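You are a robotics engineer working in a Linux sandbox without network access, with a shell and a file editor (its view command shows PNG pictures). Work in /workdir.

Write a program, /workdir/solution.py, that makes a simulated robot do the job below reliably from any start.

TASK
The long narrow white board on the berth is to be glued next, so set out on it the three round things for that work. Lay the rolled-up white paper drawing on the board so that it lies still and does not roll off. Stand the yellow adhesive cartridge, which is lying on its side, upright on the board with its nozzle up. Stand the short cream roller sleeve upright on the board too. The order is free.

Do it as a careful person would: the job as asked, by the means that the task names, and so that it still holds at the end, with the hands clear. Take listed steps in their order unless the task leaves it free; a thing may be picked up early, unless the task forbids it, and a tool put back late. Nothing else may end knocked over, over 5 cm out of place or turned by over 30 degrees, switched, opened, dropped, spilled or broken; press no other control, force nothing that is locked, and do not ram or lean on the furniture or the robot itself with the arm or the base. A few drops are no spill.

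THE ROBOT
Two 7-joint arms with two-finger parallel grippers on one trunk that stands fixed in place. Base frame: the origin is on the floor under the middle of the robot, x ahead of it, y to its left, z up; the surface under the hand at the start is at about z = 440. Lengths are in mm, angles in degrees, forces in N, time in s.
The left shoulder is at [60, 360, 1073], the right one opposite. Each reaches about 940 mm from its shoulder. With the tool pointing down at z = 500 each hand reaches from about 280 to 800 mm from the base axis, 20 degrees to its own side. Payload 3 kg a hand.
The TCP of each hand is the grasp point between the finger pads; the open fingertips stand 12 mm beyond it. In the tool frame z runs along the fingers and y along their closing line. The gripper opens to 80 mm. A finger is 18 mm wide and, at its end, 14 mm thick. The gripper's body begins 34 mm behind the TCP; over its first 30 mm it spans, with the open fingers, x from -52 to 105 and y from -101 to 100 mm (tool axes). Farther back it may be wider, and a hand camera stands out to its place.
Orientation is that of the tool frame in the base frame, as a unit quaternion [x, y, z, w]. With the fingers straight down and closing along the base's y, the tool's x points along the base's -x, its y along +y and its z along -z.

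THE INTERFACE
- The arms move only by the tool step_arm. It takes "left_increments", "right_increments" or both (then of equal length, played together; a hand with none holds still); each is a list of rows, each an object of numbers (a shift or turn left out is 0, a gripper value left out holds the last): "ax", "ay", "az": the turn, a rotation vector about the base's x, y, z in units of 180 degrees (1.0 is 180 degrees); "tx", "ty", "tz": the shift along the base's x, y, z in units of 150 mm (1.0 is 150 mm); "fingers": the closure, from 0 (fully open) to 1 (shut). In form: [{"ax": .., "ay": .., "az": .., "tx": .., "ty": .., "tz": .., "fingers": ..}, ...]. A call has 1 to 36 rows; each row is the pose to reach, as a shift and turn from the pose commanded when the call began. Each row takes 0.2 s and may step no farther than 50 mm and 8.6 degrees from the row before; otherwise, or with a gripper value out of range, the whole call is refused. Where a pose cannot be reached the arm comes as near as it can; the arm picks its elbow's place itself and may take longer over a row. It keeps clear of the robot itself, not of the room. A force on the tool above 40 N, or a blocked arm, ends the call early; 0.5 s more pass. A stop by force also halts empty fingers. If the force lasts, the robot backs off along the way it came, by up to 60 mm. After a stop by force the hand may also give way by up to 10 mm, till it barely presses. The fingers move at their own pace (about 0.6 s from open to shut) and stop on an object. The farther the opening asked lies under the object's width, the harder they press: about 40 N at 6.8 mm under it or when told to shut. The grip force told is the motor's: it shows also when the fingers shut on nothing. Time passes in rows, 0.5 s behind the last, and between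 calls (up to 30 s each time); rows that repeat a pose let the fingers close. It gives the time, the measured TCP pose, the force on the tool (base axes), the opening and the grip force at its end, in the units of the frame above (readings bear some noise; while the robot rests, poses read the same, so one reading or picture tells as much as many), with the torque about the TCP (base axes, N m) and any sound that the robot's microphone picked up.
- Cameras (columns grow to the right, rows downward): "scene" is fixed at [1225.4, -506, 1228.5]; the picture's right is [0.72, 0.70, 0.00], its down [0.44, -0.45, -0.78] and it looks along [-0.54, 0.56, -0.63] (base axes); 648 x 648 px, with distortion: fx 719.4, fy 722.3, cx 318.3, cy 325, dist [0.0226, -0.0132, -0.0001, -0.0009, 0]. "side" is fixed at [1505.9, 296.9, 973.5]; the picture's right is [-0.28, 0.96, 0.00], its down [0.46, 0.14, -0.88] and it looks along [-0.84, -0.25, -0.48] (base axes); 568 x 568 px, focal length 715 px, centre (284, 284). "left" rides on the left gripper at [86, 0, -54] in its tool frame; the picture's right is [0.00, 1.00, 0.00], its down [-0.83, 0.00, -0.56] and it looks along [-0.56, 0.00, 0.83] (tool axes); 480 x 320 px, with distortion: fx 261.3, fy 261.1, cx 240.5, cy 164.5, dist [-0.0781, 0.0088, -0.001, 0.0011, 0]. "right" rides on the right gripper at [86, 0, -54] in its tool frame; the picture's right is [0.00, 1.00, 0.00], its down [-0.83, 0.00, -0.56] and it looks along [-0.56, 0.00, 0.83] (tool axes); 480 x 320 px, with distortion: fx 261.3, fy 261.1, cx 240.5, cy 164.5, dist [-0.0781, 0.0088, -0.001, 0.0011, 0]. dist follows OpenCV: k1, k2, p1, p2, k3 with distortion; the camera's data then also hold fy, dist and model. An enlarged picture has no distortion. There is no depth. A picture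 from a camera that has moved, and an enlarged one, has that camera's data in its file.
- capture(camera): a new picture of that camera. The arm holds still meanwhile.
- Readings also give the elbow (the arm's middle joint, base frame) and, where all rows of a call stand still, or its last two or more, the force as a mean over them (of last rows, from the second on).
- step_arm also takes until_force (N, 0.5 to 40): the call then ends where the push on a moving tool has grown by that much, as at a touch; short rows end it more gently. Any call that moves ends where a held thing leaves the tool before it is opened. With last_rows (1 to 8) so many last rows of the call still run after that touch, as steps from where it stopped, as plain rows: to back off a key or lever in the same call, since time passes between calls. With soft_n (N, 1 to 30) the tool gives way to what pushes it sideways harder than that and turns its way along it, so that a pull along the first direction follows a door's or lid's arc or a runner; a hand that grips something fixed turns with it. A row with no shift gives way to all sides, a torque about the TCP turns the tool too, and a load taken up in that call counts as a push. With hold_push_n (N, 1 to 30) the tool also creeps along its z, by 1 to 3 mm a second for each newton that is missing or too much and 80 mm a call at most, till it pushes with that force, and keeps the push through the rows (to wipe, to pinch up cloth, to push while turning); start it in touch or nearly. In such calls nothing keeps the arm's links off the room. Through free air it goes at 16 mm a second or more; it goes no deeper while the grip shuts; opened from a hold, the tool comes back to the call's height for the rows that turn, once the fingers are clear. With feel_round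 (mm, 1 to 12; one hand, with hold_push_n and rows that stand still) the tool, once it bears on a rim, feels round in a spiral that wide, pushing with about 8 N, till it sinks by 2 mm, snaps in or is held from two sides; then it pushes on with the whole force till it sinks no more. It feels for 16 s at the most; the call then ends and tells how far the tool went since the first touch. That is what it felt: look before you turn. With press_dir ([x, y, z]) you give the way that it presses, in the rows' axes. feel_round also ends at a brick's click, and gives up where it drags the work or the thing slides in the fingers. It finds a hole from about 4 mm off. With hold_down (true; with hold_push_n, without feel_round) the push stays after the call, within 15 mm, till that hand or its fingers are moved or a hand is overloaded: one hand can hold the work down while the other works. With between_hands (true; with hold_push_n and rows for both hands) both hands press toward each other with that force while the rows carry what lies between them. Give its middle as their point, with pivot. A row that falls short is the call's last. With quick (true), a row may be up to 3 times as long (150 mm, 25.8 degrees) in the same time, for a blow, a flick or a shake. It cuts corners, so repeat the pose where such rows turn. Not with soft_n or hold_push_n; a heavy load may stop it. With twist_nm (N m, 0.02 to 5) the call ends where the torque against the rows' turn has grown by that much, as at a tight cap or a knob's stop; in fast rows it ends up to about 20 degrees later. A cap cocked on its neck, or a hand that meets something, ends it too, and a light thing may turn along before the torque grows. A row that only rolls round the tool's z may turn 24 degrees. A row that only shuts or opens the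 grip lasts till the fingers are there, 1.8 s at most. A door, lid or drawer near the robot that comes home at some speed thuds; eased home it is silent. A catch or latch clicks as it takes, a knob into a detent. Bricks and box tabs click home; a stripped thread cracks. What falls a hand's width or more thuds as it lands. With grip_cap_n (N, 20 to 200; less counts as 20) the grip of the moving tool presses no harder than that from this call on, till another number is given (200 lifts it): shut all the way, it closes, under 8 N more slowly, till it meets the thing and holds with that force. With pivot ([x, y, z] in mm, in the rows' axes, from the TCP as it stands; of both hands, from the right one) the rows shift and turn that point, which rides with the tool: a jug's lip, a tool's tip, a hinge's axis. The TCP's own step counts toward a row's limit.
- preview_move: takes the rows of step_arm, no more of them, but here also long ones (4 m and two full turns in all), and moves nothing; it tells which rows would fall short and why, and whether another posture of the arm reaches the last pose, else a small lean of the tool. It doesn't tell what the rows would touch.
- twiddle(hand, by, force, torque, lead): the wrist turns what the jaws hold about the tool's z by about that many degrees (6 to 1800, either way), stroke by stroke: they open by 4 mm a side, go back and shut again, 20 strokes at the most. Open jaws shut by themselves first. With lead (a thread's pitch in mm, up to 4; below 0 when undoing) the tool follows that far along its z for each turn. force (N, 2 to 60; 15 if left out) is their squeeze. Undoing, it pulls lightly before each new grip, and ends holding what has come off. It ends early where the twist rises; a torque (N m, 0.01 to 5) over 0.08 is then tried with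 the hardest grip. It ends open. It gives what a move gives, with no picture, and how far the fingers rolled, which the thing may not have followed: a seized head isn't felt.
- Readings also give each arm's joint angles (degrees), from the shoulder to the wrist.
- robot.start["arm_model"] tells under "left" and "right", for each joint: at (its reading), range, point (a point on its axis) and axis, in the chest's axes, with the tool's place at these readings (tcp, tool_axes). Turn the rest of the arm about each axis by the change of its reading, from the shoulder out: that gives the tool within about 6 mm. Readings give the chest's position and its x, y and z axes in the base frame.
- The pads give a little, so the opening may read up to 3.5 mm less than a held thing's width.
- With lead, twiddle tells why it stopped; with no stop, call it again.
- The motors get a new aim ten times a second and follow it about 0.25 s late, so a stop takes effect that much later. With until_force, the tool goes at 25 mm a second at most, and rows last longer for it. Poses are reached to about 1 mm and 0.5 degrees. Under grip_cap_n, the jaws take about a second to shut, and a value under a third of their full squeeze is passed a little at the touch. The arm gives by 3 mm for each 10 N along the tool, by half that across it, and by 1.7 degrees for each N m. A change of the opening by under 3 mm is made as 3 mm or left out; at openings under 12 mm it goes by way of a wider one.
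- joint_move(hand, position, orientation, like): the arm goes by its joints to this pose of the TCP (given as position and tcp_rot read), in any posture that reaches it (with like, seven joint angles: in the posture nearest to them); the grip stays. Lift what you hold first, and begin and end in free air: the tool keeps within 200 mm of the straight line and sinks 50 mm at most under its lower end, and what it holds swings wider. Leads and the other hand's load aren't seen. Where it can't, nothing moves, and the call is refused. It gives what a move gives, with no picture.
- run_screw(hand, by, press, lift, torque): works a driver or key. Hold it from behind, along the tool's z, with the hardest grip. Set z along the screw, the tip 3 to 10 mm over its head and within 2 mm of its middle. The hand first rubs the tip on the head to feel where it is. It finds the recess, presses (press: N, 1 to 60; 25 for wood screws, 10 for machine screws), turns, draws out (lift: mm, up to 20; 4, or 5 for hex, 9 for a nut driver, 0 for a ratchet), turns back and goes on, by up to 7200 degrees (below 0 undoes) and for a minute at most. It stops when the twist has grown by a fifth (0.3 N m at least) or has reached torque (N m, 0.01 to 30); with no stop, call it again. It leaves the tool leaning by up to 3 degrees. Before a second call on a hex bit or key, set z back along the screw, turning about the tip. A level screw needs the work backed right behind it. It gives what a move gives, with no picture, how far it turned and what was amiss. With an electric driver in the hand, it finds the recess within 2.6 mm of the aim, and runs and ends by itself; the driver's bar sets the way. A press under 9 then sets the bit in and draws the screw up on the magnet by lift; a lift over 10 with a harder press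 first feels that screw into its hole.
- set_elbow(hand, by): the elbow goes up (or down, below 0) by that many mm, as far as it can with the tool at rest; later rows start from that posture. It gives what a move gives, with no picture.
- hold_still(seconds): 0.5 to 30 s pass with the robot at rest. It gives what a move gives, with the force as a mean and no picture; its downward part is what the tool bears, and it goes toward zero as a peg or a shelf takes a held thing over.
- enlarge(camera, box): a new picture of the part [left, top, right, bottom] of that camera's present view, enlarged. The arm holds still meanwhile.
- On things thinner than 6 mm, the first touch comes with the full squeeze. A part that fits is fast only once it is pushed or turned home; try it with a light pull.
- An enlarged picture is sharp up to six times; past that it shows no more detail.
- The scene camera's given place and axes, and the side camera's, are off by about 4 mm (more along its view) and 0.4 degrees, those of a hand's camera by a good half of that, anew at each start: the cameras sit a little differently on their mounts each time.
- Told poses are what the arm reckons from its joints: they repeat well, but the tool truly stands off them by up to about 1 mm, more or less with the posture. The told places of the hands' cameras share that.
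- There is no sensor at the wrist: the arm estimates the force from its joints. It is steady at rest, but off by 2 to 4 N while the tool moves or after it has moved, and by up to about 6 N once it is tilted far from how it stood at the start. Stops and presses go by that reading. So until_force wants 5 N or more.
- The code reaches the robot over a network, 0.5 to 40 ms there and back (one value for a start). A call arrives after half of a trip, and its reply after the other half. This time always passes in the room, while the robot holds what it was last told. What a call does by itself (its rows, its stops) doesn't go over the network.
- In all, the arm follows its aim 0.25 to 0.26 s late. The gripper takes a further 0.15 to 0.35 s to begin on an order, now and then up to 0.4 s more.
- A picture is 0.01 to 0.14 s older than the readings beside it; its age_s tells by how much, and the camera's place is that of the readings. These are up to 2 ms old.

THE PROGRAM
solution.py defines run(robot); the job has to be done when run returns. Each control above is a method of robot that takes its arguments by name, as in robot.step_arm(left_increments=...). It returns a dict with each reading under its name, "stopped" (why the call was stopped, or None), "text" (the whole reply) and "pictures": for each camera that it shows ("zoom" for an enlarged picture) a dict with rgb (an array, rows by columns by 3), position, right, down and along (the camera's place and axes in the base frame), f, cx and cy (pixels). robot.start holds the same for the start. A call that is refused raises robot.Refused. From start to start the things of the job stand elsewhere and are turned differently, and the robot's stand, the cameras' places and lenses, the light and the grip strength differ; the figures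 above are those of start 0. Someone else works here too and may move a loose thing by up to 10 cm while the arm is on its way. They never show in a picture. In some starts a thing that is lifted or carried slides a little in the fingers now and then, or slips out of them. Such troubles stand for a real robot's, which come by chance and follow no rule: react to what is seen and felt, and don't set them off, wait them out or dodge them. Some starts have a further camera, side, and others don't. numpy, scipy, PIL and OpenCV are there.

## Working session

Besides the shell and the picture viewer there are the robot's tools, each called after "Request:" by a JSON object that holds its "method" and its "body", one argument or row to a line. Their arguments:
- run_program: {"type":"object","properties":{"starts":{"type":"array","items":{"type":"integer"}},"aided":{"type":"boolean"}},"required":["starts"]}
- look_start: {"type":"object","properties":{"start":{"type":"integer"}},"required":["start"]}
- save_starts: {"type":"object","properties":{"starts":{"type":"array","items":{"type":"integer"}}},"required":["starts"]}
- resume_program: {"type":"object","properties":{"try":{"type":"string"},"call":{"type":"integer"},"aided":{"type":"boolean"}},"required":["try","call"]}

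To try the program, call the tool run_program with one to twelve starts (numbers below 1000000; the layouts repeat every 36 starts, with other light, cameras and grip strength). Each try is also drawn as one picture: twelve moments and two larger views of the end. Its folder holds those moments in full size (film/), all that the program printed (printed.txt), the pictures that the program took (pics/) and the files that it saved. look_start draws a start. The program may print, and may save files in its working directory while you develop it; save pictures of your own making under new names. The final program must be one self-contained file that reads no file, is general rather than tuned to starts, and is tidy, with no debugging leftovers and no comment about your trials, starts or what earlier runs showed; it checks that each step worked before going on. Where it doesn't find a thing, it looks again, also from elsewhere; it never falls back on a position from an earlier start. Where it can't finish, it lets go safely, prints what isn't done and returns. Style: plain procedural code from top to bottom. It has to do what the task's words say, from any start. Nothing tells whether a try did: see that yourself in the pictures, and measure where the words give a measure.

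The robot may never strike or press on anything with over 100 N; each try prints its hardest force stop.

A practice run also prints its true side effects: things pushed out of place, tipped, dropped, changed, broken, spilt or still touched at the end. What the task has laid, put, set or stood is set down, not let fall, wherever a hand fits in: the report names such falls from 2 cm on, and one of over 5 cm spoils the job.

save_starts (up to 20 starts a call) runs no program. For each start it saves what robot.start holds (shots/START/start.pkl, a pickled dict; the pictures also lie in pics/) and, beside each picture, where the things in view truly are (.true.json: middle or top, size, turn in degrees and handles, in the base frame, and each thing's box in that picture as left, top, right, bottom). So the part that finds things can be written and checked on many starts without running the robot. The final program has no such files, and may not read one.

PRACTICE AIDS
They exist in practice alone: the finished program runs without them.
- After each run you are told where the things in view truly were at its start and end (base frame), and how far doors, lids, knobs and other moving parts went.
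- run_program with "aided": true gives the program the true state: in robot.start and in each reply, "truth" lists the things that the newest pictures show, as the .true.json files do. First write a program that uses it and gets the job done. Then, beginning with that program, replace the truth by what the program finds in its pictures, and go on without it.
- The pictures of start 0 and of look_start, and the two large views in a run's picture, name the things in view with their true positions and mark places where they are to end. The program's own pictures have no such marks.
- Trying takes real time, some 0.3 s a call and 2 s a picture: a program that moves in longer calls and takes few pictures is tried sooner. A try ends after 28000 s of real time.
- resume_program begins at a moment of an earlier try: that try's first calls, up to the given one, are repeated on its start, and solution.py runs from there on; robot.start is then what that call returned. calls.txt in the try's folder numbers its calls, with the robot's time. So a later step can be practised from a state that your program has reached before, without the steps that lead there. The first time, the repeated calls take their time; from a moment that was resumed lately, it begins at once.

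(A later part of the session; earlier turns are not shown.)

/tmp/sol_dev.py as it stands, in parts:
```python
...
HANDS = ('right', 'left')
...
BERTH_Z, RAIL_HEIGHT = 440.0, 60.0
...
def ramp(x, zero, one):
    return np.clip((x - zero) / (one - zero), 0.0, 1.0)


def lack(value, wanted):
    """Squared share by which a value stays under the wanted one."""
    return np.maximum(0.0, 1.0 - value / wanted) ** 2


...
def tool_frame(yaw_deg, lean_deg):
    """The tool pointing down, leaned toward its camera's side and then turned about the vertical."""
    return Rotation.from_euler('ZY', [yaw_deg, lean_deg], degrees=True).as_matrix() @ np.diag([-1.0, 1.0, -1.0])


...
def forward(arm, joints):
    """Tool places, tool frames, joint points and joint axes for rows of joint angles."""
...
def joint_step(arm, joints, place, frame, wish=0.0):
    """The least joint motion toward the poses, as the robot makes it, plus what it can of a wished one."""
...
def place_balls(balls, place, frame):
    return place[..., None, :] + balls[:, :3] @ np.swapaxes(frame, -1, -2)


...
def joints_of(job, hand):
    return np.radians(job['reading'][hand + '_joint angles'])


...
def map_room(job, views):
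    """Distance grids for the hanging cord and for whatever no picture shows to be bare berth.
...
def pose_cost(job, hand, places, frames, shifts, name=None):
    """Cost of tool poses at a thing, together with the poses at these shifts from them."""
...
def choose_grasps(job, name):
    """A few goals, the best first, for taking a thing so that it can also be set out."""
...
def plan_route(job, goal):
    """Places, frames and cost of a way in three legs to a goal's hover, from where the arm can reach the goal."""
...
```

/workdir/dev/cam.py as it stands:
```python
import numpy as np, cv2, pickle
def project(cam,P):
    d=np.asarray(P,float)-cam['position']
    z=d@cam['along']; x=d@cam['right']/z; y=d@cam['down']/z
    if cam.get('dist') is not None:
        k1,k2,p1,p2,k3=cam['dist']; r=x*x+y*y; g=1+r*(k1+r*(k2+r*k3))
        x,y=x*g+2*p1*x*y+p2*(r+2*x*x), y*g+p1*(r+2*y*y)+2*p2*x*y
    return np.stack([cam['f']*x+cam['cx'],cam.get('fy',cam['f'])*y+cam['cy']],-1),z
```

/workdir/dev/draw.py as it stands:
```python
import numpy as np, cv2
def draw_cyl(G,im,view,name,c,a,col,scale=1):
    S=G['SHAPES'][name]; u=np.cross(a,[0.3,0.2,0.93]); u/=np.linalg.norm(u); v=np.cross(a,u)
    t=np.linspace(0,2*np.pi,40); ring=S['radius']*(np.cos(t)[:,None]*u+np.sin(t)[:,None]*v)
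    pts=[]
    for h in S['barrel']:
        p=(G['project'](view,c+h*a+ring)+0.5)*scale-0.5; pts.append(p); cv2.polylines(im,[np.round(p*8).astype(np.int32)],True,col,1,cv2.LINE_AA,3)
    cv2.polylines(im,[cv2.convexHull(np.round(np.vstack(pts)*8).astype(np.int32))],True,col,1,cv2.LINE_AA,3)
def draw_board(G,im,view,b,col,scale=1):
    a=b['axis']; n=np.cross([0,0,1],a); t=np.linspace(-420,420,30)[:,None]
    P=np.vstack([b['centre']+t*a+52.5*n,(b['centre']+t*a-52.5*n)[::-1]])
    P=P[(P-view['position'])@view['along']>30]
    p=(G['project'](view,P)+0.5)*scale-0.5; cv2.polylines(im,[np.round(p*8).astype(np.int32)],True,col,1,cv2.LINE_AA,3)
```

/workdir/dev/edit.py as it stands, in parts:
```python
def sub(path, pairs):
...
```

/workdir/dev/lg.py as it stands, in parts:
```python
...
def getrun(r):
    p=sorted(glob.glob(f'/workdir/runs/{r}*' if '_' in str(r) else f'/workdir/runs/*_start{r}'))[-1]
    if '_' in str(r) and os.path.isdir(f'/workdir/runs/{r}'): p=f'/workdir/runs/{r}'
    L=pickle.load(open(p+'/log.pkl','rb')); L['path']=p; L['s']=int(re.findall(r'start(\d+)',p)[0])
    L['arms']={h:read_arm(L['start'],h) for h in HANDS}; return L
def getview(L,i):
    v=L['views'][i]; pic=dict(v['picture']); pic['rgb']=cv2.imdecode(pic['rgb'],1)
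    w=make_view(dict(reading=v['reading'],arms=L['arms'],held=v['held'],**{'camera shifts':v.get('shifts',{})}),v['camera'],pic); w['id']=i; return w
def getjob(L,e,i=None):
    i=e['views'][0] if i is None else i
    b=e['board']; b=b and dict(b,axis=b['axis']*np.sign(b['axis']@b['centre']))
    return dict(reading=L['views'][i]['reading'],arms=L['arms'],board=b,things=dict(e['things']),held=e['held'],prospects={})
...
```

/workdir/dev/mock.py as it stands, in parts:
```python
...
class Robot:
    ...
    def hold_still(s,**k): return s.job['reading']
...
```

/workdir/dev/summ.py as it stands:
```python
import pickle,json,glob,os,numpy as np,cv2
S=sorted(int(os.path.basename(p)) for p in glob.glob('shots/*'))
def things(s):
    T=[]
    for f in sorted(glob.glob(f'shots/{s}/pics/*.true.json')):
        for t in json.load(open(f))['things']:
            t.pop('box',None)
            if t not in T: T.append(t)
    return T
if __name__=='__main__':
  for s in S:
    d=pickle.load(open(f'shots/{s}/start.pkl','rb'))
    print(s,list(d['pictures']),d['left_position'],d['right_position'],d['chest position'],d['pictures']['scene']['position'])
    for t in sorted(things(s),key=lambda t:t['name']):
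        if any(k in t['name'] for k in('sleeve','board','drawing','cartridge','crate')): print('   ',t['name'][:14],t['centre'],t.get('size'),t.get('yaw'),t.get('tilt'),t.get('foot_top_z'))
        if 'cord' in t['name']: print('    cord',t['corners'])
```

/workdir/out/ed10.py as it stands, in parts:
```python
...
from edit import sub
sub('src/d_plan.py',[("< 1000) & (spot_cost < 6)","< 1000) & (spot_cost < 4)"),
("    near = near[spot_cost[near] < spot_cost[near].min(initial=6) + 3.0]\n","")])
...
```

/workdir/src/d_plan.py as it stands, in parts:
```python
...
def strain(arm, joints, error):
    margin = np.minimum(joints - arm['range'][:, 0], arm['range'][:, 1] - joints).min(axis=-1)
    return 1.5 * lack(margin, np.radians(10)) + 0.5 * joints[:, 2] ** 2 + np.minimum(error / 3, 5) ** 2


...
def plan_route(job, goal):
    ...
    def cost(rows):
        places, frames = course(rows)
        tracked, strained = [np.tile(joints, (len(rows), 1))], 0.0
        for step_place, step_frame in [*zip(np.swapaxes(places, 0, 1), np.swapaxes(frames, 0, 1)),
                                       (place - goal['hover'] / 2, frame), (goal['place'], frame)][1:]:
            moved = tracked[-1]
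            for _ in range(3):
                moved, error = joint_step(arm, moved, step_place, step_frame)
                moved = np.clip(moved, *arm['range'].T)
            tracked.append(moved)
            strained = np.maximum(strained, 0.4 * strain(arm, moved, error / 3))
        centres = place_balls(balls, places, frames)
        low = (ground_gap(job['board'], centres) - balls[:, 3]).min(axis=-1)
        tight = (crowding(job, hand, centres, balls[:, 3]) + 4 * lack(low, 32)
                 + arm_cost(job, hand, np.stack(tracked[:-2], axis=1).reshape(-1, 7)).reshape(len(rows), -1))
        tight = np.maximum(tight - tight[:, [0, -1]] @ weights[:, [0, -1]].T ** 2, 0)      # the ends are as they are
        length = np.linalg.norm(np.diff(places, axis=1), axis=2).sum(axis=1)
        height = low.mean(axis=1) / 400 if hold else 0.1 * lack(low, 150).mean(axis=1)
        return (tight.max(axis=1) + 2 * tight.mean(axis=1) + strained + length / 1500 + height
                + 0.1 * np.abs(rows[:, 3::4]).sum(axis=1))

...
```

```bash
cd /workdir; cat dev/mock.py; sed -n 1,40p dev/data.py
```

```text
"""Kinematic mock: real survey (room maps), true things of any layout, no pictures."""
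import sys; sys.path.insert(0,'/workdir/dev')
import os; os.environ['OPENBLAS_NUM_THREADS']='1'
import lg
from lg import *
G=vars(lg)
SURVEYS={(650,186):['009_start0','009_start17'],(700,136):['009_start7','009_start43','009_start11','009_start9'],(399,591):['009_start13'],(700,186):['009_start14'],(650,136):['009_start32','009_start34']}
class Robot:
    Refused=KeyboardInterrupt
    def __init__(s,job,boxes): s.job=job; s.gaps={}; s.boxes=boxes; s.rows=0; s.thing=None; s.margin=99; s.start=dict(pictures={}); s.short=0
    def hold_still(s,**k): return s.job['reading']
    def step_arm(s,**k):
        job=s.job; hand='left' if 'left_increments' in k else 'right'; arm=job['arms'][hand]; r=dict(job['reading']); r['stopped']=None
        p0,F0=pose_of(job,hand); q=joints_of(job,hand)[None]
        for row in k[hand+'_increments']:
            p=p0+150*np.array([row[c] for c in('tx','ty','tz')]); F=turn(np.pi*np.array([row[c] for c in('ax','ay','az')]))@F0
            for _ in range(5): q,e=joint_step(arm,q,p,F); q=np.clip(q,*arm['range'].T)
            s.short=max(s.short,e[0]); s.margin=min(s.margin,np.degrees(np.minimum(q-arm['range'][:,0],arm['range'][:,1]-q).min()))
            tp,tF,_,_=forward(arm,q); s.rows+=1
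            if 'fingers' in row: r[hand+'_gripper_width']=max(80*(1-row['fingers']),2*SHAPES[s.thing]['radius']-2 if s.thing else 0)
            r[hand+'_position']=tp[0].tolist(); r[hand+'_tcp_rot']=Rotation.from_matrix(tF[0]).as_quat().tolist(); r[hand+'_joint angles']=np.degrees(q[0]).tolist()
            j=dict(job,reading=r); c,R=whole_arm_balls(j,hand)
            if job['held']:
                hc,ha=held_pose(j,hand); tc,tR=thing_balls(job['held']['name'],hc,ha)
                if (ground_gap(job['board'],tc)-tR).min()>20 or on_board(job['board'],hc)[1]>-40: c,R=np.vstack([c,tc]),np.r_[R,tR]
            g=dict(cord=(np.linalg.norm(c[:,None]-job['cord'],axis=2).min(1)-R-3).min())
            for n,t in job['things'].items():
                if n!=s.thing: g['things']=min(g.get('things',999),(thing_gap(t,c)-R).min())
            al,ac=on_board(s.tb,c)
            for n,(a0,a1,c0,c1,z) in s.boxes.items(): g[n]=(box_gap(np.abs(al-(a0+a1)/2)-(a1-a0)/2,np.abs(ac-(c0+c1)/2)-(c1-c0)/2,c[:,2]-z)-R).min()
            for n,v in g.items():
                if v<s.gaps.get(n,(999,))[0]: s.gaps[n]=(v,(s.thing or 'P')[0]+('+' if job['held'] else '-')+(f'{np.round(tp[0]).astype(int).tolist()}' if v<3 else ''))
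            if k.get('until_force')==5 and job['held'] and hc[2]<=goal_centres(job,s.thing,0.)[2]+0.5: r['stopped']='touch'; break
        return r
def trial(s,verbose=False,mod=None):
    real=sorted(glob.glob(f'/workdir/runs/02[25]_start{s}')+glob.glob(f'/workdir/runs/03[1-9]_start{s}')) if s>107 and s<1000 else []
    T=load({20:56,24:60,29:1001}.get(s%36,s%36) if real else s)[1]; bc=tuple(np.round(T['board'][0][:2]).astype(int)); key=bc if bc in SURVEYS or real else (bc[0],136)
    own=[real[0].split('/')[-1]] if real else [n for n in SURVEYS[key] if n.endswith(f'start{s}')]
    L=getrun(own[0] if own else SURVEYS[key][s%len(SURVEYS[key])]); e=[e for e in L['events'] if e['kind']=='stock'][-1]
    job=getjob(L,e); job['reading']=L.get('end') or L['views'][e['views'][-1]]['reading']; job.update({'failed grasps':[],'camera shifts':{}}); job['reading']=dict(job['reading'],left_grip_force=9,right_grip_force=9)
    b=job['board']=dict(job['board']); b['axis']=b['axis']*np.sign(b['axis']@b['centre'])
    d=np.r_[np.array(bc)-key,0]; oc=G.setdefault('_oc',G['cord_crossing'])
    G['cord_crossing']=lambda job,c,a:oc(job,T['roll'][0]-d,T['roll'][1])
    map_room(job,[getview(L,i) for i in e['views']]); G['cord_crossing']=oc
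    b['centre']=b['centre']+d; job['cord']=job['cord']+d
    for g in('cord grid','clutter grid'): job[g]=np.roll(job[g],int(d[1]/10),axis=1)
    def tp(k): c,a=T[k]; return resting_pose(job,k,k=='sleeve',np.r_[c[:2],np.arctan2(a[1],a[0]),0.])
    job['things']={k:tp(k) for k in SHAPES}
    if mod: mod(job)
    R=job['robot']=Robot(job,dict(crate=(-385,-15,122,400,565),rail=(-515,-485,-540,500,500),clamp=(-420,-310,-250,-90,460),socket=(-395,-295,-665,-565,462),plug=(-364,-324,-635,-591,503))); R.tb=dict(centre=T['board'][0],axis=T['board'][1])
    G['take_views']=lambda *a,**k:[]; G['locate']=lambda job,name,views:job['things'].get(name); G['fit_hold']=lambda *a:1; G['locate_board']=lambda *a:False
    out=[]; t0=time.time()
    def spy(n,f):
        o=G.setdefault('_o_'+n,G[n])
        def g(*a,**k): r=o(*a,**k); f(r,*a); return r
        G[n]=g
    rd=lambda v:np.round(v,1).tolist()
    spy('plan_route',lambda r,job,goal:out.append(f'r{r[2]:.1f}'))
    spy('choose_grasps',lambda r,job,name:out.append(f"| {name[0].upper()} {r[0]['hand'][0]}{r[0]['cost']:.1f}"+(f" h{rd(r[0]['hold']['centre'])} z{rd(r[0]['frame'][:,2])} x{rd(r[0]['frame'][:,0])}" if verbose else '') if r else f'| {name} none'))
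    spy('choose_placings',lambda r,job,hand:out.append(f"@{on_board(job['board'],r[0]['centre'])[0]:.0f} {r[0]['cost']:.1f}"+(f" z{rd(r[0]['frame'][:,2])} x{rd(r[0]['frame'][:,0])}" if verbose else '') if r else '@none'))
    spy('shed_cord',lambda r,*a:out.append(f"shed{r}z{rd(pose_of(job,a[1])[1][:,2])}"))
    def nd(r,job,name):
        out.append('NUDGE'); p=job['things'][name]; w=unit(np.cross(UP,p['axis'])); w*=np.sign(w@b['axis']); job['things'][name]=resting_pose(job,name,False,p['row']+np.r_[85*w[:2],0,0])
    spy('nudge',nd)
    for name in job['things']: weigh_up(job,name)
    for name in sorted(SHAPES,key=lambda name:name=='roll' and job['caught']):
        for _ in range(3):
            if name in job['things'] and not is_set_out(job,name):
                R.thing=name; G['set_out'](job,name,_+1)
                if verbose=='j': out.append(str([np.round(np.degrees(joints_of(job,h))).astype(int).tolist() for h in HANDS]))
    R.thing=None
    for h in HANDS: park(job,h)
    print(f'{s:2d}',''.join('Y' if is_set_out(job,k) else 'n' for k in SHAPES),*out,'||',*[f'{k[:4]}{v[0]:.0f}{v[1]}' for k,v in R.gaps.items() if v[0]<25],f'mg{R.margin:.0f} sh{R.short:.0f} rows{R.rows} {time.time()-t0:.0f}s',flush=True)
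    return job
if __name__=='__main__':
    for s in sys.argv[2:]: trial(int(s),dict(v=True,q=False,j='j')[sys.argv[1]])
import sys; sys.path.insert(0,'/workdir/dev')
from summ import *
from cam import project
def truthpose(T):
    o={}
    for t in T:
        n=t['name']; 
        if 'yaw' not in t: continue
        c=np.array(t['centre']); a=np.radians(t['yaw'])
        if 'sleeve' in n: o['sleeve']=(c,np.array([0,0,1.]))
        if 'rolled' in n: o['roll']=(c,np.array([np.cos(a),np.sin(a),0]))
        if 'cartridge' in n: o['cartridge']=(c,np.array([np.sin(a),-np.cos(a),0]))
        if 'board' in n and c[2]>465: o['board']=(c+[0,0,11],np.array([-np.sin(a),np.cos(a),0]))
    return o
def load(s):
    d=pickle.load(open(f'/workdir/shots/{s}/start.pkl','rb')); return d,truthpose(things(s))
```

```bash
cd /workdir; cat > dev/t_flip.py <<'E'
import sys; sys.path.insert(0,'/workdir/dev')
import os; os.environ['OPENBLAS_NUM_THREADS']='1'
import lg
from lg import *
def state(run,t):
    L=getrun(run); e=[e for e in L['events'] if e['kind']=='stock'][-1]
    job=getjob(L,e); job.update({'failed grasps':[],'camera shifts':{},'prospects':{}}); job['reading']=L['views'][e['views'][-1]]['reading']
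    map_room(job,[getview(L,i) for i in e['views']])
    e2=[e for e in L['events'] if e['kind']=='locate' and e['t']<=t][-1]
    job['things']=dict(e2['things']); job['board']=e2['board']; job['reading']=dict(L['views'][e2['views'][0]]['reading'])
    return L,job
def setq(job,hand,q):
    p,F,_,_=forward(job['arms'][hand],np.radians([q])); r=job['reading']=dict(job['reading'])
    r[hand+'_joint angles']=list(q); r[hand+'_position']=p[0].tolist(); r[hand+'_tcp_rot']=Rotation.from_matrix(F[0]).as_quat().tolist()
if __name__=='__main__':
    L,job=state('035_start380',150); setq(job,'right',[-1,-7,31,143,11,54,22])
    gs=choose_grasps(job,'roll')
    for g in gs[:3]:
        P,F,c=plan_route(job,g); arm=job['arms'][g['hand']]; q=joints_of(job,g['hand'])[None]
        print(g['hand'],g['cost'],c,np.round(g['place']),np.round(g['frame'][:,2],2))
        for p,f in [*zip(P,F),(g['place']+g['hover']/2,g['frame']),(g['place'],g['frame'])]:
            for _ in range(3): q,e=joint_step(arm,q,p,f)
            print('   ',np.round(np.degrees(q[0])).astype(int).tolist(),end='')
        print()
E
python3 dev/t_flip.py | cut -c1-1500
```

```text
right 2.777836236206735 0.30790798729143354 [ 493. -254.  469.] [ 0.12 -0.06 -0.99]
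    [-1, -7, 31, 143, 11, 54, 22]    [-1, -5, 31, 144, 10, 50, 18]    [-2, -2, 30, 145, 8, 45, 13]    [-2, 1, 30, 147, 6, 41, 8]    [-3, 4, 29, 147, 3, 37, 5]    [-3, 8, 28, 147, 0, 33, 2]    [-3, 11, 27, 147, -4, 29, -1]    [-3, 15, 25, 147, -9, 25, -3]    [-3, 16, 25, 147, -12, 23, -7]    [-3, 18, 24, 147, -16, 21, -9]    [-3, 19, 23, 147, -19, 20, -12]    [-2, 21, 21, 147, -22, 18, -14]    [-1, 22, 20, 146, -26, 17, -17]    [-1, 24, 18, 146, -30, 15, -20]    [0, 25, 16, 145, -34, 14, -22]    [2, 27, 14, 144, -38, 13, -24]    [3, 28, 12, 144, -41, 12, -26]    [4, 30, 11, 143, -45, 11, -28]    [5, 31, 9, 142, -49, 9, -31]    [6, 33, 7, 140, -53, 8, -33]    [8, 34, 5, 139, -57, 7, -35]    [9, 36, 3, 138, -60, 6, -38]    [11, 39, 0, 136, -65, 5, -39]    [13, 41, -3, 134, -70, 3, -40]    [15, 44, -6, 131, -76, 0, -41]    [18, 47, -9, 128, -81, -2, -41]    [20, 51, -12, 125, -87, -5, -39]    [21, 54, -14, 120, -98, -6, -33]    [19, 57, -12, 117, -106, -5, -32]    [13, 67, -6, 107, -110, -1, -31]    [11, 79, -6, 95, -107, -1, -34]
right 2.8699248823982404 0.31365234934842007 [ 528. -273.  474.] [ 0.12 -0.06 -0.99]
    [-1, -7, 31, 143, 11, 54, 22]    [-2, -4, 31, 144, 9, 49, 24]    [-3, -1, 31, 145, 7, 44, 26]    [-4, 3, 30, 146, 4, 39, 28]    [-4, 7, 29, 147, 1, 35, 31]    [-4, 11, 27, 146, -4, 30, 35]    [-3, 15, 24, 146, -8, 26, 38]    [-2, 16, 22, 146, -10, 24, 42]    [-1, 18, 20, 146, -13, 22, 44]    [1, 19, 18, 146, -15, 20, 47]    [3, 21, 15, 146, -17, 17, 51]    [5, 23, 12, 145, -19, 15, 54]    [6, 24, 10, 145, -21, 13, 56]    [9, 26, 7, 144, -23, 11, 59]    [11, 28, 4, 144, -24, 9, 61]    [14, 29, 1, 143, -25, 7, 64]    [16, 31, -1, 143, -26, 5, 65]    [18, 33, -3, 142, -26, 3, 67]    [20, 35, -5, 141, -26, 1, 68]    [21, 38, -8, 140, -26, -1, 69]    [22, 42, -9, 138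, -26, -3, 69]    [22, 45, -10, 136, -26, -5, 70]    [23, 49, -11, 134, -26, -7, 70]    [22, 52, -11, 131, -26, -9, 70]    [22, 55, -12, 129, -25, -10, 69]    [21, 67, -11, 119, -24, -12, 69]    [19, 78, -10, 107, -23, -11, 69]
```

```bash
cd /workdir; cat > dev/t_push.py <<'E'
from t_flip import *
for run in sys.argv[1:]:
    L,job=state(run,1e9)
    lying, sweep = job['cord'][job['cord'][:, 2] < BERTH_Z + 6], 170 * job['board']['axis']
    place = np.r_[(lying[np.argmax(lying @ sweep)] - sweep)[:2], BERTH_Z + 14.5]
    frames = np.array([tool_frame(yaw, 0) for yaw in range(-90, 91, 45)])
    print(run,np.round(place))
    for nm,j in (('now',job),('+40',{**job,'cord grid':job['cord grid']+40}),('nocl',{**job,'cord grid':job['cord grid']+40,'clutter grid':job['clutter grid']+400})):
        print('  ',nm,[np.round(pose_cost(j, hand, np.tile(place, (5, 1)), frames, [sweep, 0.0]),1).tolist() for hand in HANDS])
E
cd dev; python3 t_push.py 035_start380 033_start188 033_start216 033_start233 035_start378 034_start149 034_start151 032_start209 032_start197
```

```text
035_start380 [ 470. -133.  454.]
   now [[23.3, 22.0, 21.6, 21.1, 20.4], [19.9, 22.0, 21.4, 20.8, 19.9]]
   +40 [[21.1, 19.5, 19.3, 18.5, 18.2], [17.7, 19.4, 19.1, 18.3, 17.7]]
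   nocl [[21.1, 17.7, 17.8, 17.9, 18.1], [17.6, 17.6, 17.6, 17.6, 17.6]]
033_start188 [ 500. -135.  454.]
   now [[2.7, 3.5, 5.0, 3.8, 2.7], [19.6, 20.4, 21.9, 20.6, 19.9]]
   +40 [[0.8, 1.0, 2.8, 1.2, 0.7], [17.6, 17.8, 19.7, 18.1, 18.0]]
   nocl [[0.8, 0.8, 0.8, 0.7, 0.7], [17.6, 17.6, 17.6, 17.6, 18.0]]
033_start216 [459. -72. 454.]
   now [[2.3, 2.9, 3.3, 3.8, 2.3], [19.5, 20.2, 20.6, 21.1, 20.7]]
   +40 [[0.4, 0.4, 1.0, 1.3, 0.4], [17.7, 17.7, 18.2, 18.5, 18.8]]
   nocl [[0.4, 0.4, 0.4, 0.4, 0.4], [17.7, 17.7, 17.6, 17.6, 18.8]]
033_start233 [436.  -7. 454.]
   now [[8.9, 3.6, 6.1, 3.6, 3.2], [3.0, 3.4, 5.9, 3.4, 6.8]]
   +40 [[6.5, 1.0, 3.2, 1.0, 0.8], [0.6, 0.8, 3.0, 0.8, 4.4]]
   nocl [[6.5, 0.8, 0.8, 0.8, 0.8], [0.6, 0.6, 0.6, 0.6, 4.4]]
035_start378 [ 498. -107.  454.]
   now [[21.7, 21.4, 21.1, 21.2, 21.2], [20.2, 20.5, 20.1, 20.2, 20.2]]
   +40 [[19.2, 18.9, 19.1, 18.6, 18.6], [17.7, 17.9, 18.1, 17.6, 17.7]]
   nocl [[19.2, 18.6, 18.6, 18.6, 18.6], [17.6, 17.6, 17.6, 17.6, 17.6]]
034_start149 [ 464. -125.  454.]
   now [[6.0, 3.3, 4.0, 3.1, 2.4], [19.9, 20.8, 21.5, 20.7, 20.9]]
   +40 [[3.7, 0.7, 2.2, 0.6, 0.1], [17.6, 18.3, 19.7, 18.1, 18.6]]
   nocl [[3.7, 0.1, 0.1, 0.1, 0.1], [17.6, 17.6, 17.6, 17.6, 18.6]]
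034_start151 [ 492. -104.  454.]
   now [[3.1, 3.7, 4.7, 3.5, 3.1], [19.8, 20.4, 21.4, 20.2, 20.6]]
   +40 [[1.0, 1.2, 2.3, 0.9, 0.9], [17.6, 17.9, 19.0, 17.6, 18.5]]
   nocl [[1.0, 0.9, 0.9, 0.9, 0.9], [17.6, 17.7, 17.6, 17.6, 18.5]]
032_start209 [ 464. -158.  454.]
   now [[2.4, 2.8, 4.6, 3.1, 2.4], [22.0, 20.3, 22.1, 20.7, 20.2]]
   +40 [[0.1, 0.2, 1.5, 0.6, 0.1], [17.7, 17.8, 19.0, 18.2, 17.9]]
   nocl [[0.1, 0.1, 0.1, 0.1, 0.1], [17.6, 17.6, 17.7, 17.7, 17.9]]
032_start197 [444. -40. 454.]
   now [[11.5, 3.1, 3.0, 2.9, 2.7], [24.1, 20.8, 20.2, 20.2, 20.0]]
   +40 [[9.2, 0.6, 0.9, 0.4, 0.4], [18.1, 17.8, 18.1, 17.6, 17.8]]
   nocl [[9.2, 0.4, 0.4, 0.4, 0.4], [18.1, 17.6, 17.6, 17.6, 17.8]]
```

```bash
cd /workdir; for r in 033_start188 035_start378 035_start380 034_start149 034_start151 035_start362; do echo $r; grep -c "shed True" runs/$r/printed.txt; grep "send r" runs/$r/printed.txt | tail -2 | cut -c1-130;  grep -c "w 0.0" runs/$r/printed.txt; done; grep -n "cord moved" -B3 -A3 runs/033_start188/solution.py | head -40; python3 - <<'E'
import re,glob
for f in sorted(glob.glob('runs/03[3-5]_*/printed.txt')):
    T=open(f).read()
    qs=[eval(m.group(1)) for m in re.finditer(r'send r \d+ \[4[12]\d, -1[34]\d, 9[45]\d\] .* q (\[[^]]*\])',T)]
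    ql=[eval(m.group(1)) for m in re.finditer(r'send l \d+ \[3[67]\d, 3[23]\d, \d{3,4}\] .* q (\[[^]]*\])',T)]
    print(f[5:-12],[q[2] for q in qs],[q[2] for q in ql])
E
```

```text
033_start188
1
[205|543]  send r 6 [516, 100, 579] z [-0.0, -0.0, -1.0] e1 q [50, 71, -5, 85, 11, 25, 34] w 54.3 g 0 F [-1, 1, 0] 
[218|576]  send r 15 [420, -140, 950] z [-0.2, -0.0, -1.0] e0 q [41, -6, -11, 143, 6, 53, 26] w 54.3 g 0 F [0, 0, 0] 
0
035_start378
1
[172|579]  send r 6 [498, 98, 571] z [-0.2, -0.0, -1.0] e1 q [29, 75, 18, 80, -21, 37, 49] w 54.4 g 0 F [0, 0, -1] 
[185|617]  send r 15 [421, -141, 949] z [-0.2, 0.0, -1.0] e2 q [-12, -7, 41, 143, 13, 54, 20] w 54.4 g 0 F [0, 1, -1] 
0
035_start380
1
[190|567]  send r 6 [458, 100, 570] z [-0.0, -0.0, -1.0] e0 q [14, 79, 35, 89, -70, 37, 83] w 54.5 g 0 F [1, -1, -2] 
[200|591]  send r 15 [420, -141, 950] z [-0.2, 0.0, -1.0] e1 q [-67, 40, 98, 141, -37, 63, 59] w 54.5 g 0 F [0, -1, -1] 
1
034_start149
1
[200|507]  send r 10 [584, -121, 514] z [0.0, -0.0, -1.0] e1 q [12, 76, 9, 92, -34, 16, -42] w 79.9 g 0 F [1, 0, -1] 
[207|525]  send r 20 [419, -141, 950] z [-0.2, 0.0, -1.0] e1 q [13, -6, 16, 143, 9, 53, 23] w 79.9 g 0 F [0, 1, -1] 
4
034_start151
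1
[211|678]  send r 10 [612, -98, 515] z [0.0, 0.0, -1.0] e1 q [30, 78, -4, 85, 11, 18, 18] w 80.0 g 0 F [0, 0, -1] 
[217|690]  send r 15 [420, -140, 950] z [-0.2, -0.0, -1.0] e0 q [33, -5, -4, 143, 7, 54, 25] w 80.0 g 0 F [-2, 0, -1] 
0
035_start362
1
[183|509]  send r 6 [505, 97, 572] z [0.0, 0.0, -1.0] e2 q [58, 72, -12, 86, 27, 25, 26] w 54.1 g 0 F [-2, 0, 1] 
[194|528]  send r 15 [421, -140, 950] z [-0.2, -0.0, -1.0] e1 q [58, -6, -29, 143, 4, 53, 27] w 54.1 g 0 F [0, 1, 0] 
0
1402-        return False
1403-    follow(job, hand, places, frames, 14.0)
1404-    wait(job, 1.0)
1405:    job['cord moved'] = True
1406-    return True
1407-
1408-
--
1520-        else:
1521-            for hand in HANDS:
1522-                park(job, hand)
1523:            if job.pop('cord moved', False):
1524-                push_cord_back(job)
1525-            check_things(job)
1526-            checked = True
033_start184 [8, 29, 36, 20] [-1]
033_start188 [10, 21, -11] [-3]
033_start203 [24, 3, 27, 16] [0, -9]
033_start216 [9, -4, -33, -12] [3, -1]
033_start233 [8, 10, 5] [-1, 10, 3, -5]
033_start267 [27, 15, -2, 5] [-4]
034_start145 [9, 12] [0]
034_start147 [8, 27, 10] [-3, -17]
034_start149 [6, 26, 28, 16] [-1]
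034_start151 [9, 18, -6, -4] [-2]
034_start154 [22] [-3]
034_start163 [8, 12, 26] [-4, 2]
035_start362 [12, 25, -29] [0]
035_start366 [7, 24] [0]
035_start371 [9, 17] [0]
035_start372 [7, 11] [-1]
035_start374 [8, -10] [-2, -14]
035_start376 [9, -11] [-2, -2]
035_start378 [15, 24, 41] [-2]
035_start380 [8, 31, 98] [-1, -4]
035_start381 [8, 5, 7] [-1, -3]
035_start382 [8, 13] [-1]
035_start384 [8, 22] [-2]
```

```bash
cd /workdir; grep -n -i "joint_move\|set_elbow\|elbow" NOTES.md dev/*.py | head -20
```

```text
(no output)
```

```bash
cd /workdir; tail -3 runs/035_start380/calls.txt; tail -3 runs/035_start378/calls.txt; cat > solution.py <<'E'
import numpy as np
def run(robot):
    r = robot.hold_still(seconds=0.5)
    for hand in ('right','left'):
        q = np.array(r[hand+'_joint angles']); t=r['t']
        like = q.copy(); like[0]+=like[2]; like[2]=0; like[4]=0
        print(hand, q.tolist(), r[hand+'_position'], r[hand+'_elbow'])
        try:
            r = robot.joint_move(hand=hand, position=r[hand+'_position'], orientation=r[hand+'_tcp_rot'], like=like.tolist())
            print(' ->', r[hand+'_joint angles'], r[hand+'_position'], r[hand+'_elbow'], r['t']-t, r['stopped'], r['text'].split('\n')[-4:])
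        except robot.Refused as e:
            print('refused', e)
E
```

```text
133 263.4 s capture
134 263.5 s capture
135 263.6 s capture
84 186.8 s capture
85 186.8 s capture
86 187.0 s capture
```

Request:
{"method": "resume_program", "body": {
  "try": "035_start380",
  "call": 135
}}

```text
start 380: the program ran to its end; ended at 270 s after 3 calls; force stops 0; side effects: work light cord was pushed out of place; picture: runs/037_start380/film.png
truly, at the start (base frame, mm): roller sleeve middle [684.0, -74.0, 490.0], turned -109.0 degrees; lining board middle [650.0, 136.0, 473.0], turned -86.0 degrees; rolled joinery drawing middle [507.0, -267.0, 467.0], turned 156.0 degrees; bonding adhesive cartridge middle [488.0, -30.0, 463.0], turned -108.0 degrees; work light cord middle [590.0, 23.0, 800.0]; oak wedge middle [560.0, 340.0, 454.0], turned -103.0 degrees; brass tee middle [483.0, 339.0, 459.0], turned -95.0 degrees; lining board middle [670.0, 148.0, 451.0], turned -88.0 degrees; brass hinge middle [560.0, 455.0, 447.0], turned -79.0 degrees; parts crate middle [430.0, 395.0, 502.0], turned -87.0 degrees; bronze union middle [590.0, 505.0, 469.0], turned -90.0 degrees; door catch middle [475.0, 455.0, 455.0], turned -99.0 degrees; oak wedge middle [390.0, 340.0, 454.0], turned -99.0 degrees; deck cleat middle [390.0, 455.0, 460.0], turned -87.0 degrees; brass elbow middle [310.0, 335.0, 460.0], turned -89.0 degrees; drawing sheet middle [900.0, -90.0, 440.0], its own corners [[818.0, 72.0, 440.0], [720.0, -113.0, 440.0], [982.0, -253.0, 440.0], [1080.0, -67.0, 440.0]], 100% lying open
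truly, at the end (base frame, mm): roller sleeve middle [325.0, 138.0, 534.0], turned -109.0 degrees; lining board middle [650.0, 135.0, 473.0], turned -86.0 degrees; rolled joinery drawing middle [410.0, 13.0, 456.0], turned -17.0 degrees; bonding adhesive cartridge middle [269.0, 89.0, 600.0], turned -134.0 degrees; work light cord middle [518.0, 64.0, 795.0]
right [-67.2, 40.1, 97.8, 140.5, -36.9, 63.4, 58.5] [420.3, -140.1, 949.9] [211.0, -508.0, 1321.9]
 -> [23.6, -5.5, 5.8, 142.7, 8.1, 53.6, 23.9] [420.2, -140.0, 950.1] [104.0, -331.9, 1395.0] 3.599999999999966 None ['right_joint angles: [23.6, -5.5, 5.8, 142.7, 8.1, 53.6, 23.9]', 'right_elbow: [104.0, -331.9, 1395.0]', 'chest position: [0.2, 0.1, 1072.9]', 'chest axes: [[1.0, 0.0, -0.0001], [0.0, 1.0, -0.0001], [0.0001, 0.0001, 1.0]]']
left [8.6, -30.5, -3.8, 159.0, -1.0, 63.3, 6.3] [364.8, 331.1, 991.5] [-27.8, 379.0, 1387.0]
 -> [6.1, -30.4, -1.2, 159.0, 0.3, 63.3, 5.1] [364.7, 331.0, 991.5] [-28.0, 371.1, 1386.9] 0.6999999999999886 None ['right_joint angles: [23.6, -5.5, 5.8, 142.7, 8.0, 53.6, 23.9]', 'right_elbow: [104.0, -331.9, 1395.0]', 'chest position: [-0.0, -0.2, 1072.9]', 'chest axes: [[1.0, 0.0, 0.0001], [0.0, 1.0, 0.0002], [-0.0001, -0.0002, 1.0]]']
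```

Request:
{"method": "resume_program", "body": {
  "try": "035_start378",
  "call": 86
}}

```text
start 378: the program ran to its end; ended at 191 s after 3 calls; force stops 0; side effects: none; picture: runs/038_start378/film.png
truly, at the start (base frame, mm): roller sleeve middle [731.0, -47.0, 490.0], turned 75.0 degrees; lining board middle [700.0, 136.0, 473.0], turned -86.0 degrees; rolled joinery drawing middle [513.0, -347.0, 466.0], turned -75.0 degrees; bonding adhesive cartridge middle [538.0, -30.0, 463.0], turned -108.0 degrees; work light cord middle [613.0, 45.0, 797.0]; oak wedge middle [610.0, 340.0, 454.0], turned -103.0 degrees; brass tee middle [533.0, 339.0, 459.0], turned -95.0 degrees; lining board middle [720.0, 148.0, 451.0], turned -87.0 degrees; parts crate middle [480.0, 395.0, 502.0], turned -87.0 degrees; brass hinge middle [610.0, 455.0, 447.0], turned -79.0 degrees; door catch middle [525.0, 455.0, 455.0], turned -99.0 degrees; bronze union middle [640.0, 505.0, 469.0], turned -90.0 degrees; deck cleat middle [440.0, 455.0, 460.0], turned -87.0 degrees; brass hinge middle [355.0, 455.0, 447.0], turned -102.0 degrees; trim batten middle [262.0, 180.0, 449.0], turned -90.0 degrees
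truly, at the end (base frame, mm): roller sleeve middle [375.0, 141.0, 534.0], turned 106.0 degrees; lining board middle [700.0, 136.0, 473.0], turned -86.0 degrees; rolled joinery drawing middle [491.0, 97.0, 500.0], turned 4.0 degrees; bonding adhesive cartridge middle [317.0, 92.0, 600.0], turned 175.0 degrees; work light cord middle [594.0, 62.0, 796.0]
right [-11.5, -7.1, 41.0, 142.6, 12.9, 54.0, 20.2] [420.6, -139.8, 949.6] [92.9, -312.0, 1394.1]
 -> [28.1, -5.3, 1.3, 142.7, 7.5, 53.2, 24.3] [420.8, -139.5, 949.6] [105.9, -333.2, 1394.9] 1.9000000000000057 None ['right_elbow: [105.9, -333.2, 1394.9]', 'chest position: [0.1, 0.1, 1072.9]', 'chest axes: [[1.0, 0.0, 0.0], [0.0, 1.0, 0.0], [0.0, 0.0, 1.0]]', 'stops so far: 1']
left [6.8, -30.0, -1.9, 157.3, 0.2, 64.6, 5.1] [370.6, 330.3, 999.8] [-26.0, 372.9, 1388.1]
 -> [5.3, -30.0, -0.4, 157.3, 1.1, 64.6, 4.4] [370.6, 330.4, 999.7] [-26.0, 369.1, 1388.1] 0.8000000000000114 None ['right_elbow: [105.9, -333.2, 1394.9]', 'chest position: [0.1, 0.4, 1072.9]', 'chest axes: [[1.0, 0.0, 0.0], [0.0, 1.0, -0.0002], [0.0, 0.0002, 1.0]]', 'stops so far: 1']
```

View /workdir/runs/037_start380/film.png

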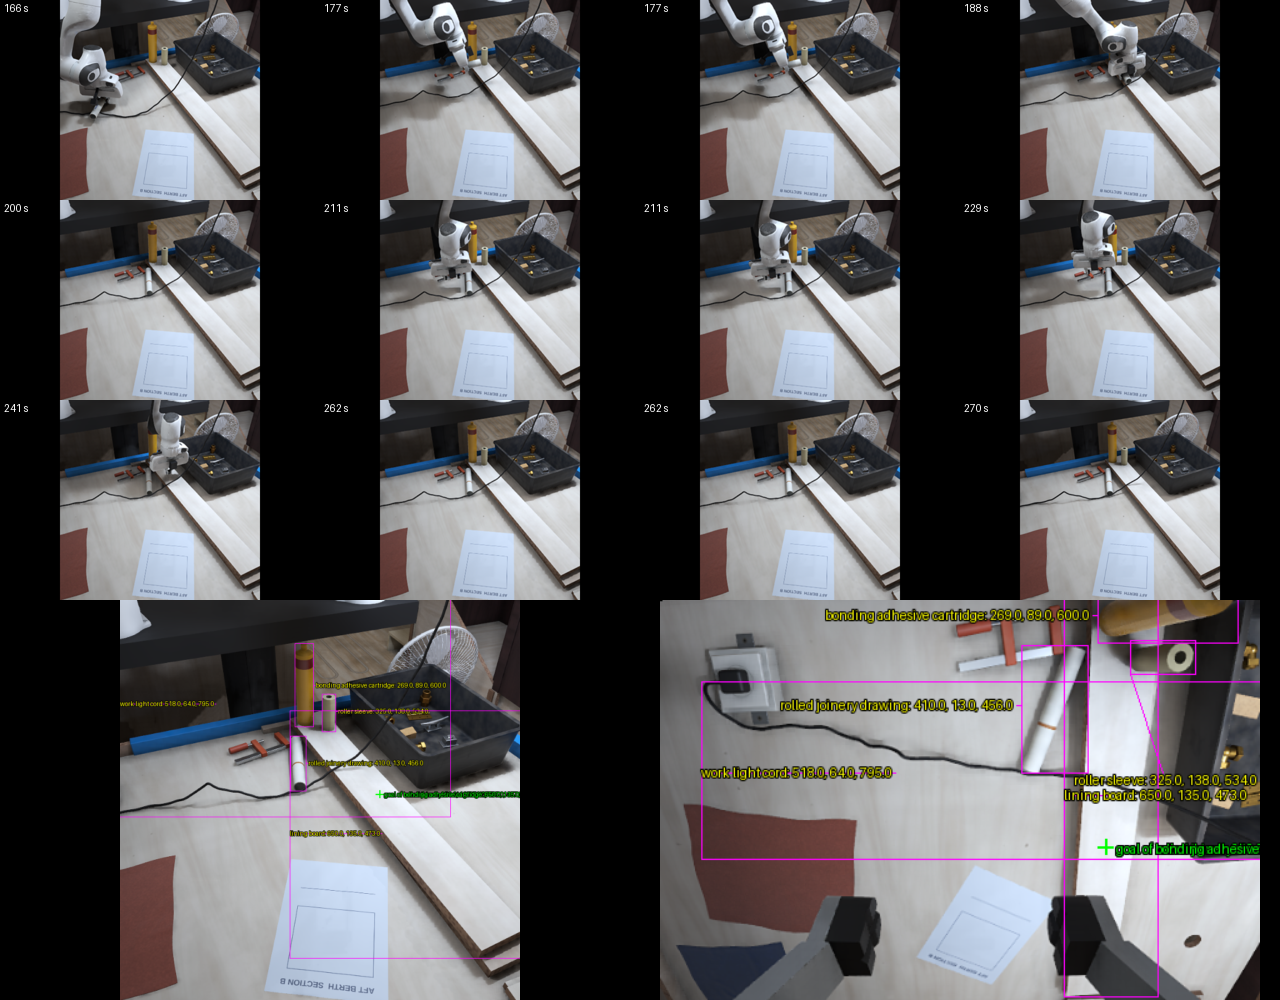

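```bash
cd /workdir; ls runs/037_start380/film runs/035_start380/film; grep -c . runs/037_start380/calls.txt; diff <(cut -d' ' -f1,2 runs/035_start380/calls.txt) <(cut -d' ' -f1,2 runs/037_start380/calls.txt) | head -20
```

```text
runs/035_start380/film:
00_0s.png
01_15s.png
02_60s.png
03_76s.png
04_90s.png
05_105s.png
06_129s.png
07_150s.png
08_181s.png
09_192s.png
10_240s.png
11_264s.png

runs/037_start380/film:
00_166s.png
01_177s.png
02_177s.png
03_188s.png
04_200s.png
05_211s.png
06_211s.png
07_229s.png
08_241s.png
09_262s.png
10_262s.png
11_270s.png
138
88,135c88,138
< 88 186.6
< 89 188.1
< 90 189.8
< 91 191.8
< 92 191.8
< 93 191.9
< 94 191.9
< 95 192.1
< 96 200.1
< 97 208.6
< 98 208.6
< 99 210.7
< 100 210.7
< 101 213.5
< 102 214.4
< 103 216.5
< 104 218.5
< 105 218.5
< 106 218.6
```

```bash
cd /workdir; cat > /tmp/e.py <<'E'
import sys; sys.path.insert(0,'dev')
from edit import sub
sub('src/d_plan.py',[
("""    margin = np.minimum(joints - arm['range'][:, 0], arm['range'][:, 1] - joints).min(axis=-1)
    return 1.5 * lack(margin, np.radians(10)) + 0.5 * joints[:, 2] ** 2 + np.minimum(error / 3, 5) ** 2
""","""    \"\"\"A cost for joints near their ends, a swivelled elbow, a wrist turned over, and falling short.\"\"\"
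    margin = np.minimum(joints - arm['range'][:, 0], arm['range'][:, 1] - joints).min(axis=-1)
    turned_over = ramp(joints[:, 5], 0.15, -0.05) * ramp(np.abs(joints[:, 4]), 0.7, 1.8)
    return (1.5 * lack(margin, np.radians(10)) + 0.5 * joints[:, 2] ** 2 + 2.5 * turned_over
            + np.minimum(error / 3, 5) ** 2)


def track(arm, joints, places, frames):
    \"\"\"The joint angles with which the arm follows ways (ways by steps), and the worst strain on each way.\"\"\"
    moved, tracked, strained = np.tile(joints, (len(places), 1)), [], 0.0
    for step in range(places.shape[1]):
        for _ in range(3):
            moved, error = joint_step(arm, moved, places[:, step], frames[:, step])
            moved = np.clip(moved, *arm['range'].T)
        tracked.append(moved)
        strained = np.maximum(strained, strain(arm, moved, error / 3))
    return np.stack(tracked, axis=1), strained
"""),
(("""        tracked, strained = [np.tile(joints, (len(rows), 1))], 0.0
""","""        centres = place_balls(balls, places, frames)
        low ="""),
"""        onward = places[:, [-1, -1]] - np.outer([0.5, 1.0], goal['hover'] + np.zeros(3))
        tracked, strained = track(arm, joints, np.hstack([places, onward]), np.hstack([frames, frames[:, [-1, -1]]]))
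"""),
("""np.stack(tracked[:-2], axis=1).reshape(-1, 7)""","""tracked[:, :-2].reshape(-1, 7)"""),
("""2 * tight.mean(axis=1) + strained + length""","""2 * tight.mean(axis=1) + 0.4 * strained + length"""),
])
E
cat dev/edit.py
```

```text
def sub(path, pairs):
    s=open(path).read()
    for a,b in pairs:
        if isinstance(a,tuple):
            i=s.index(a[0]); j=s.index(a[1],i) if a[1] else len(s); s=s[:i]+b+s[j:]
        else:
            assert a in s,(path,a); s=s.replace(a,b)
    open(path,'w').write(s)
```

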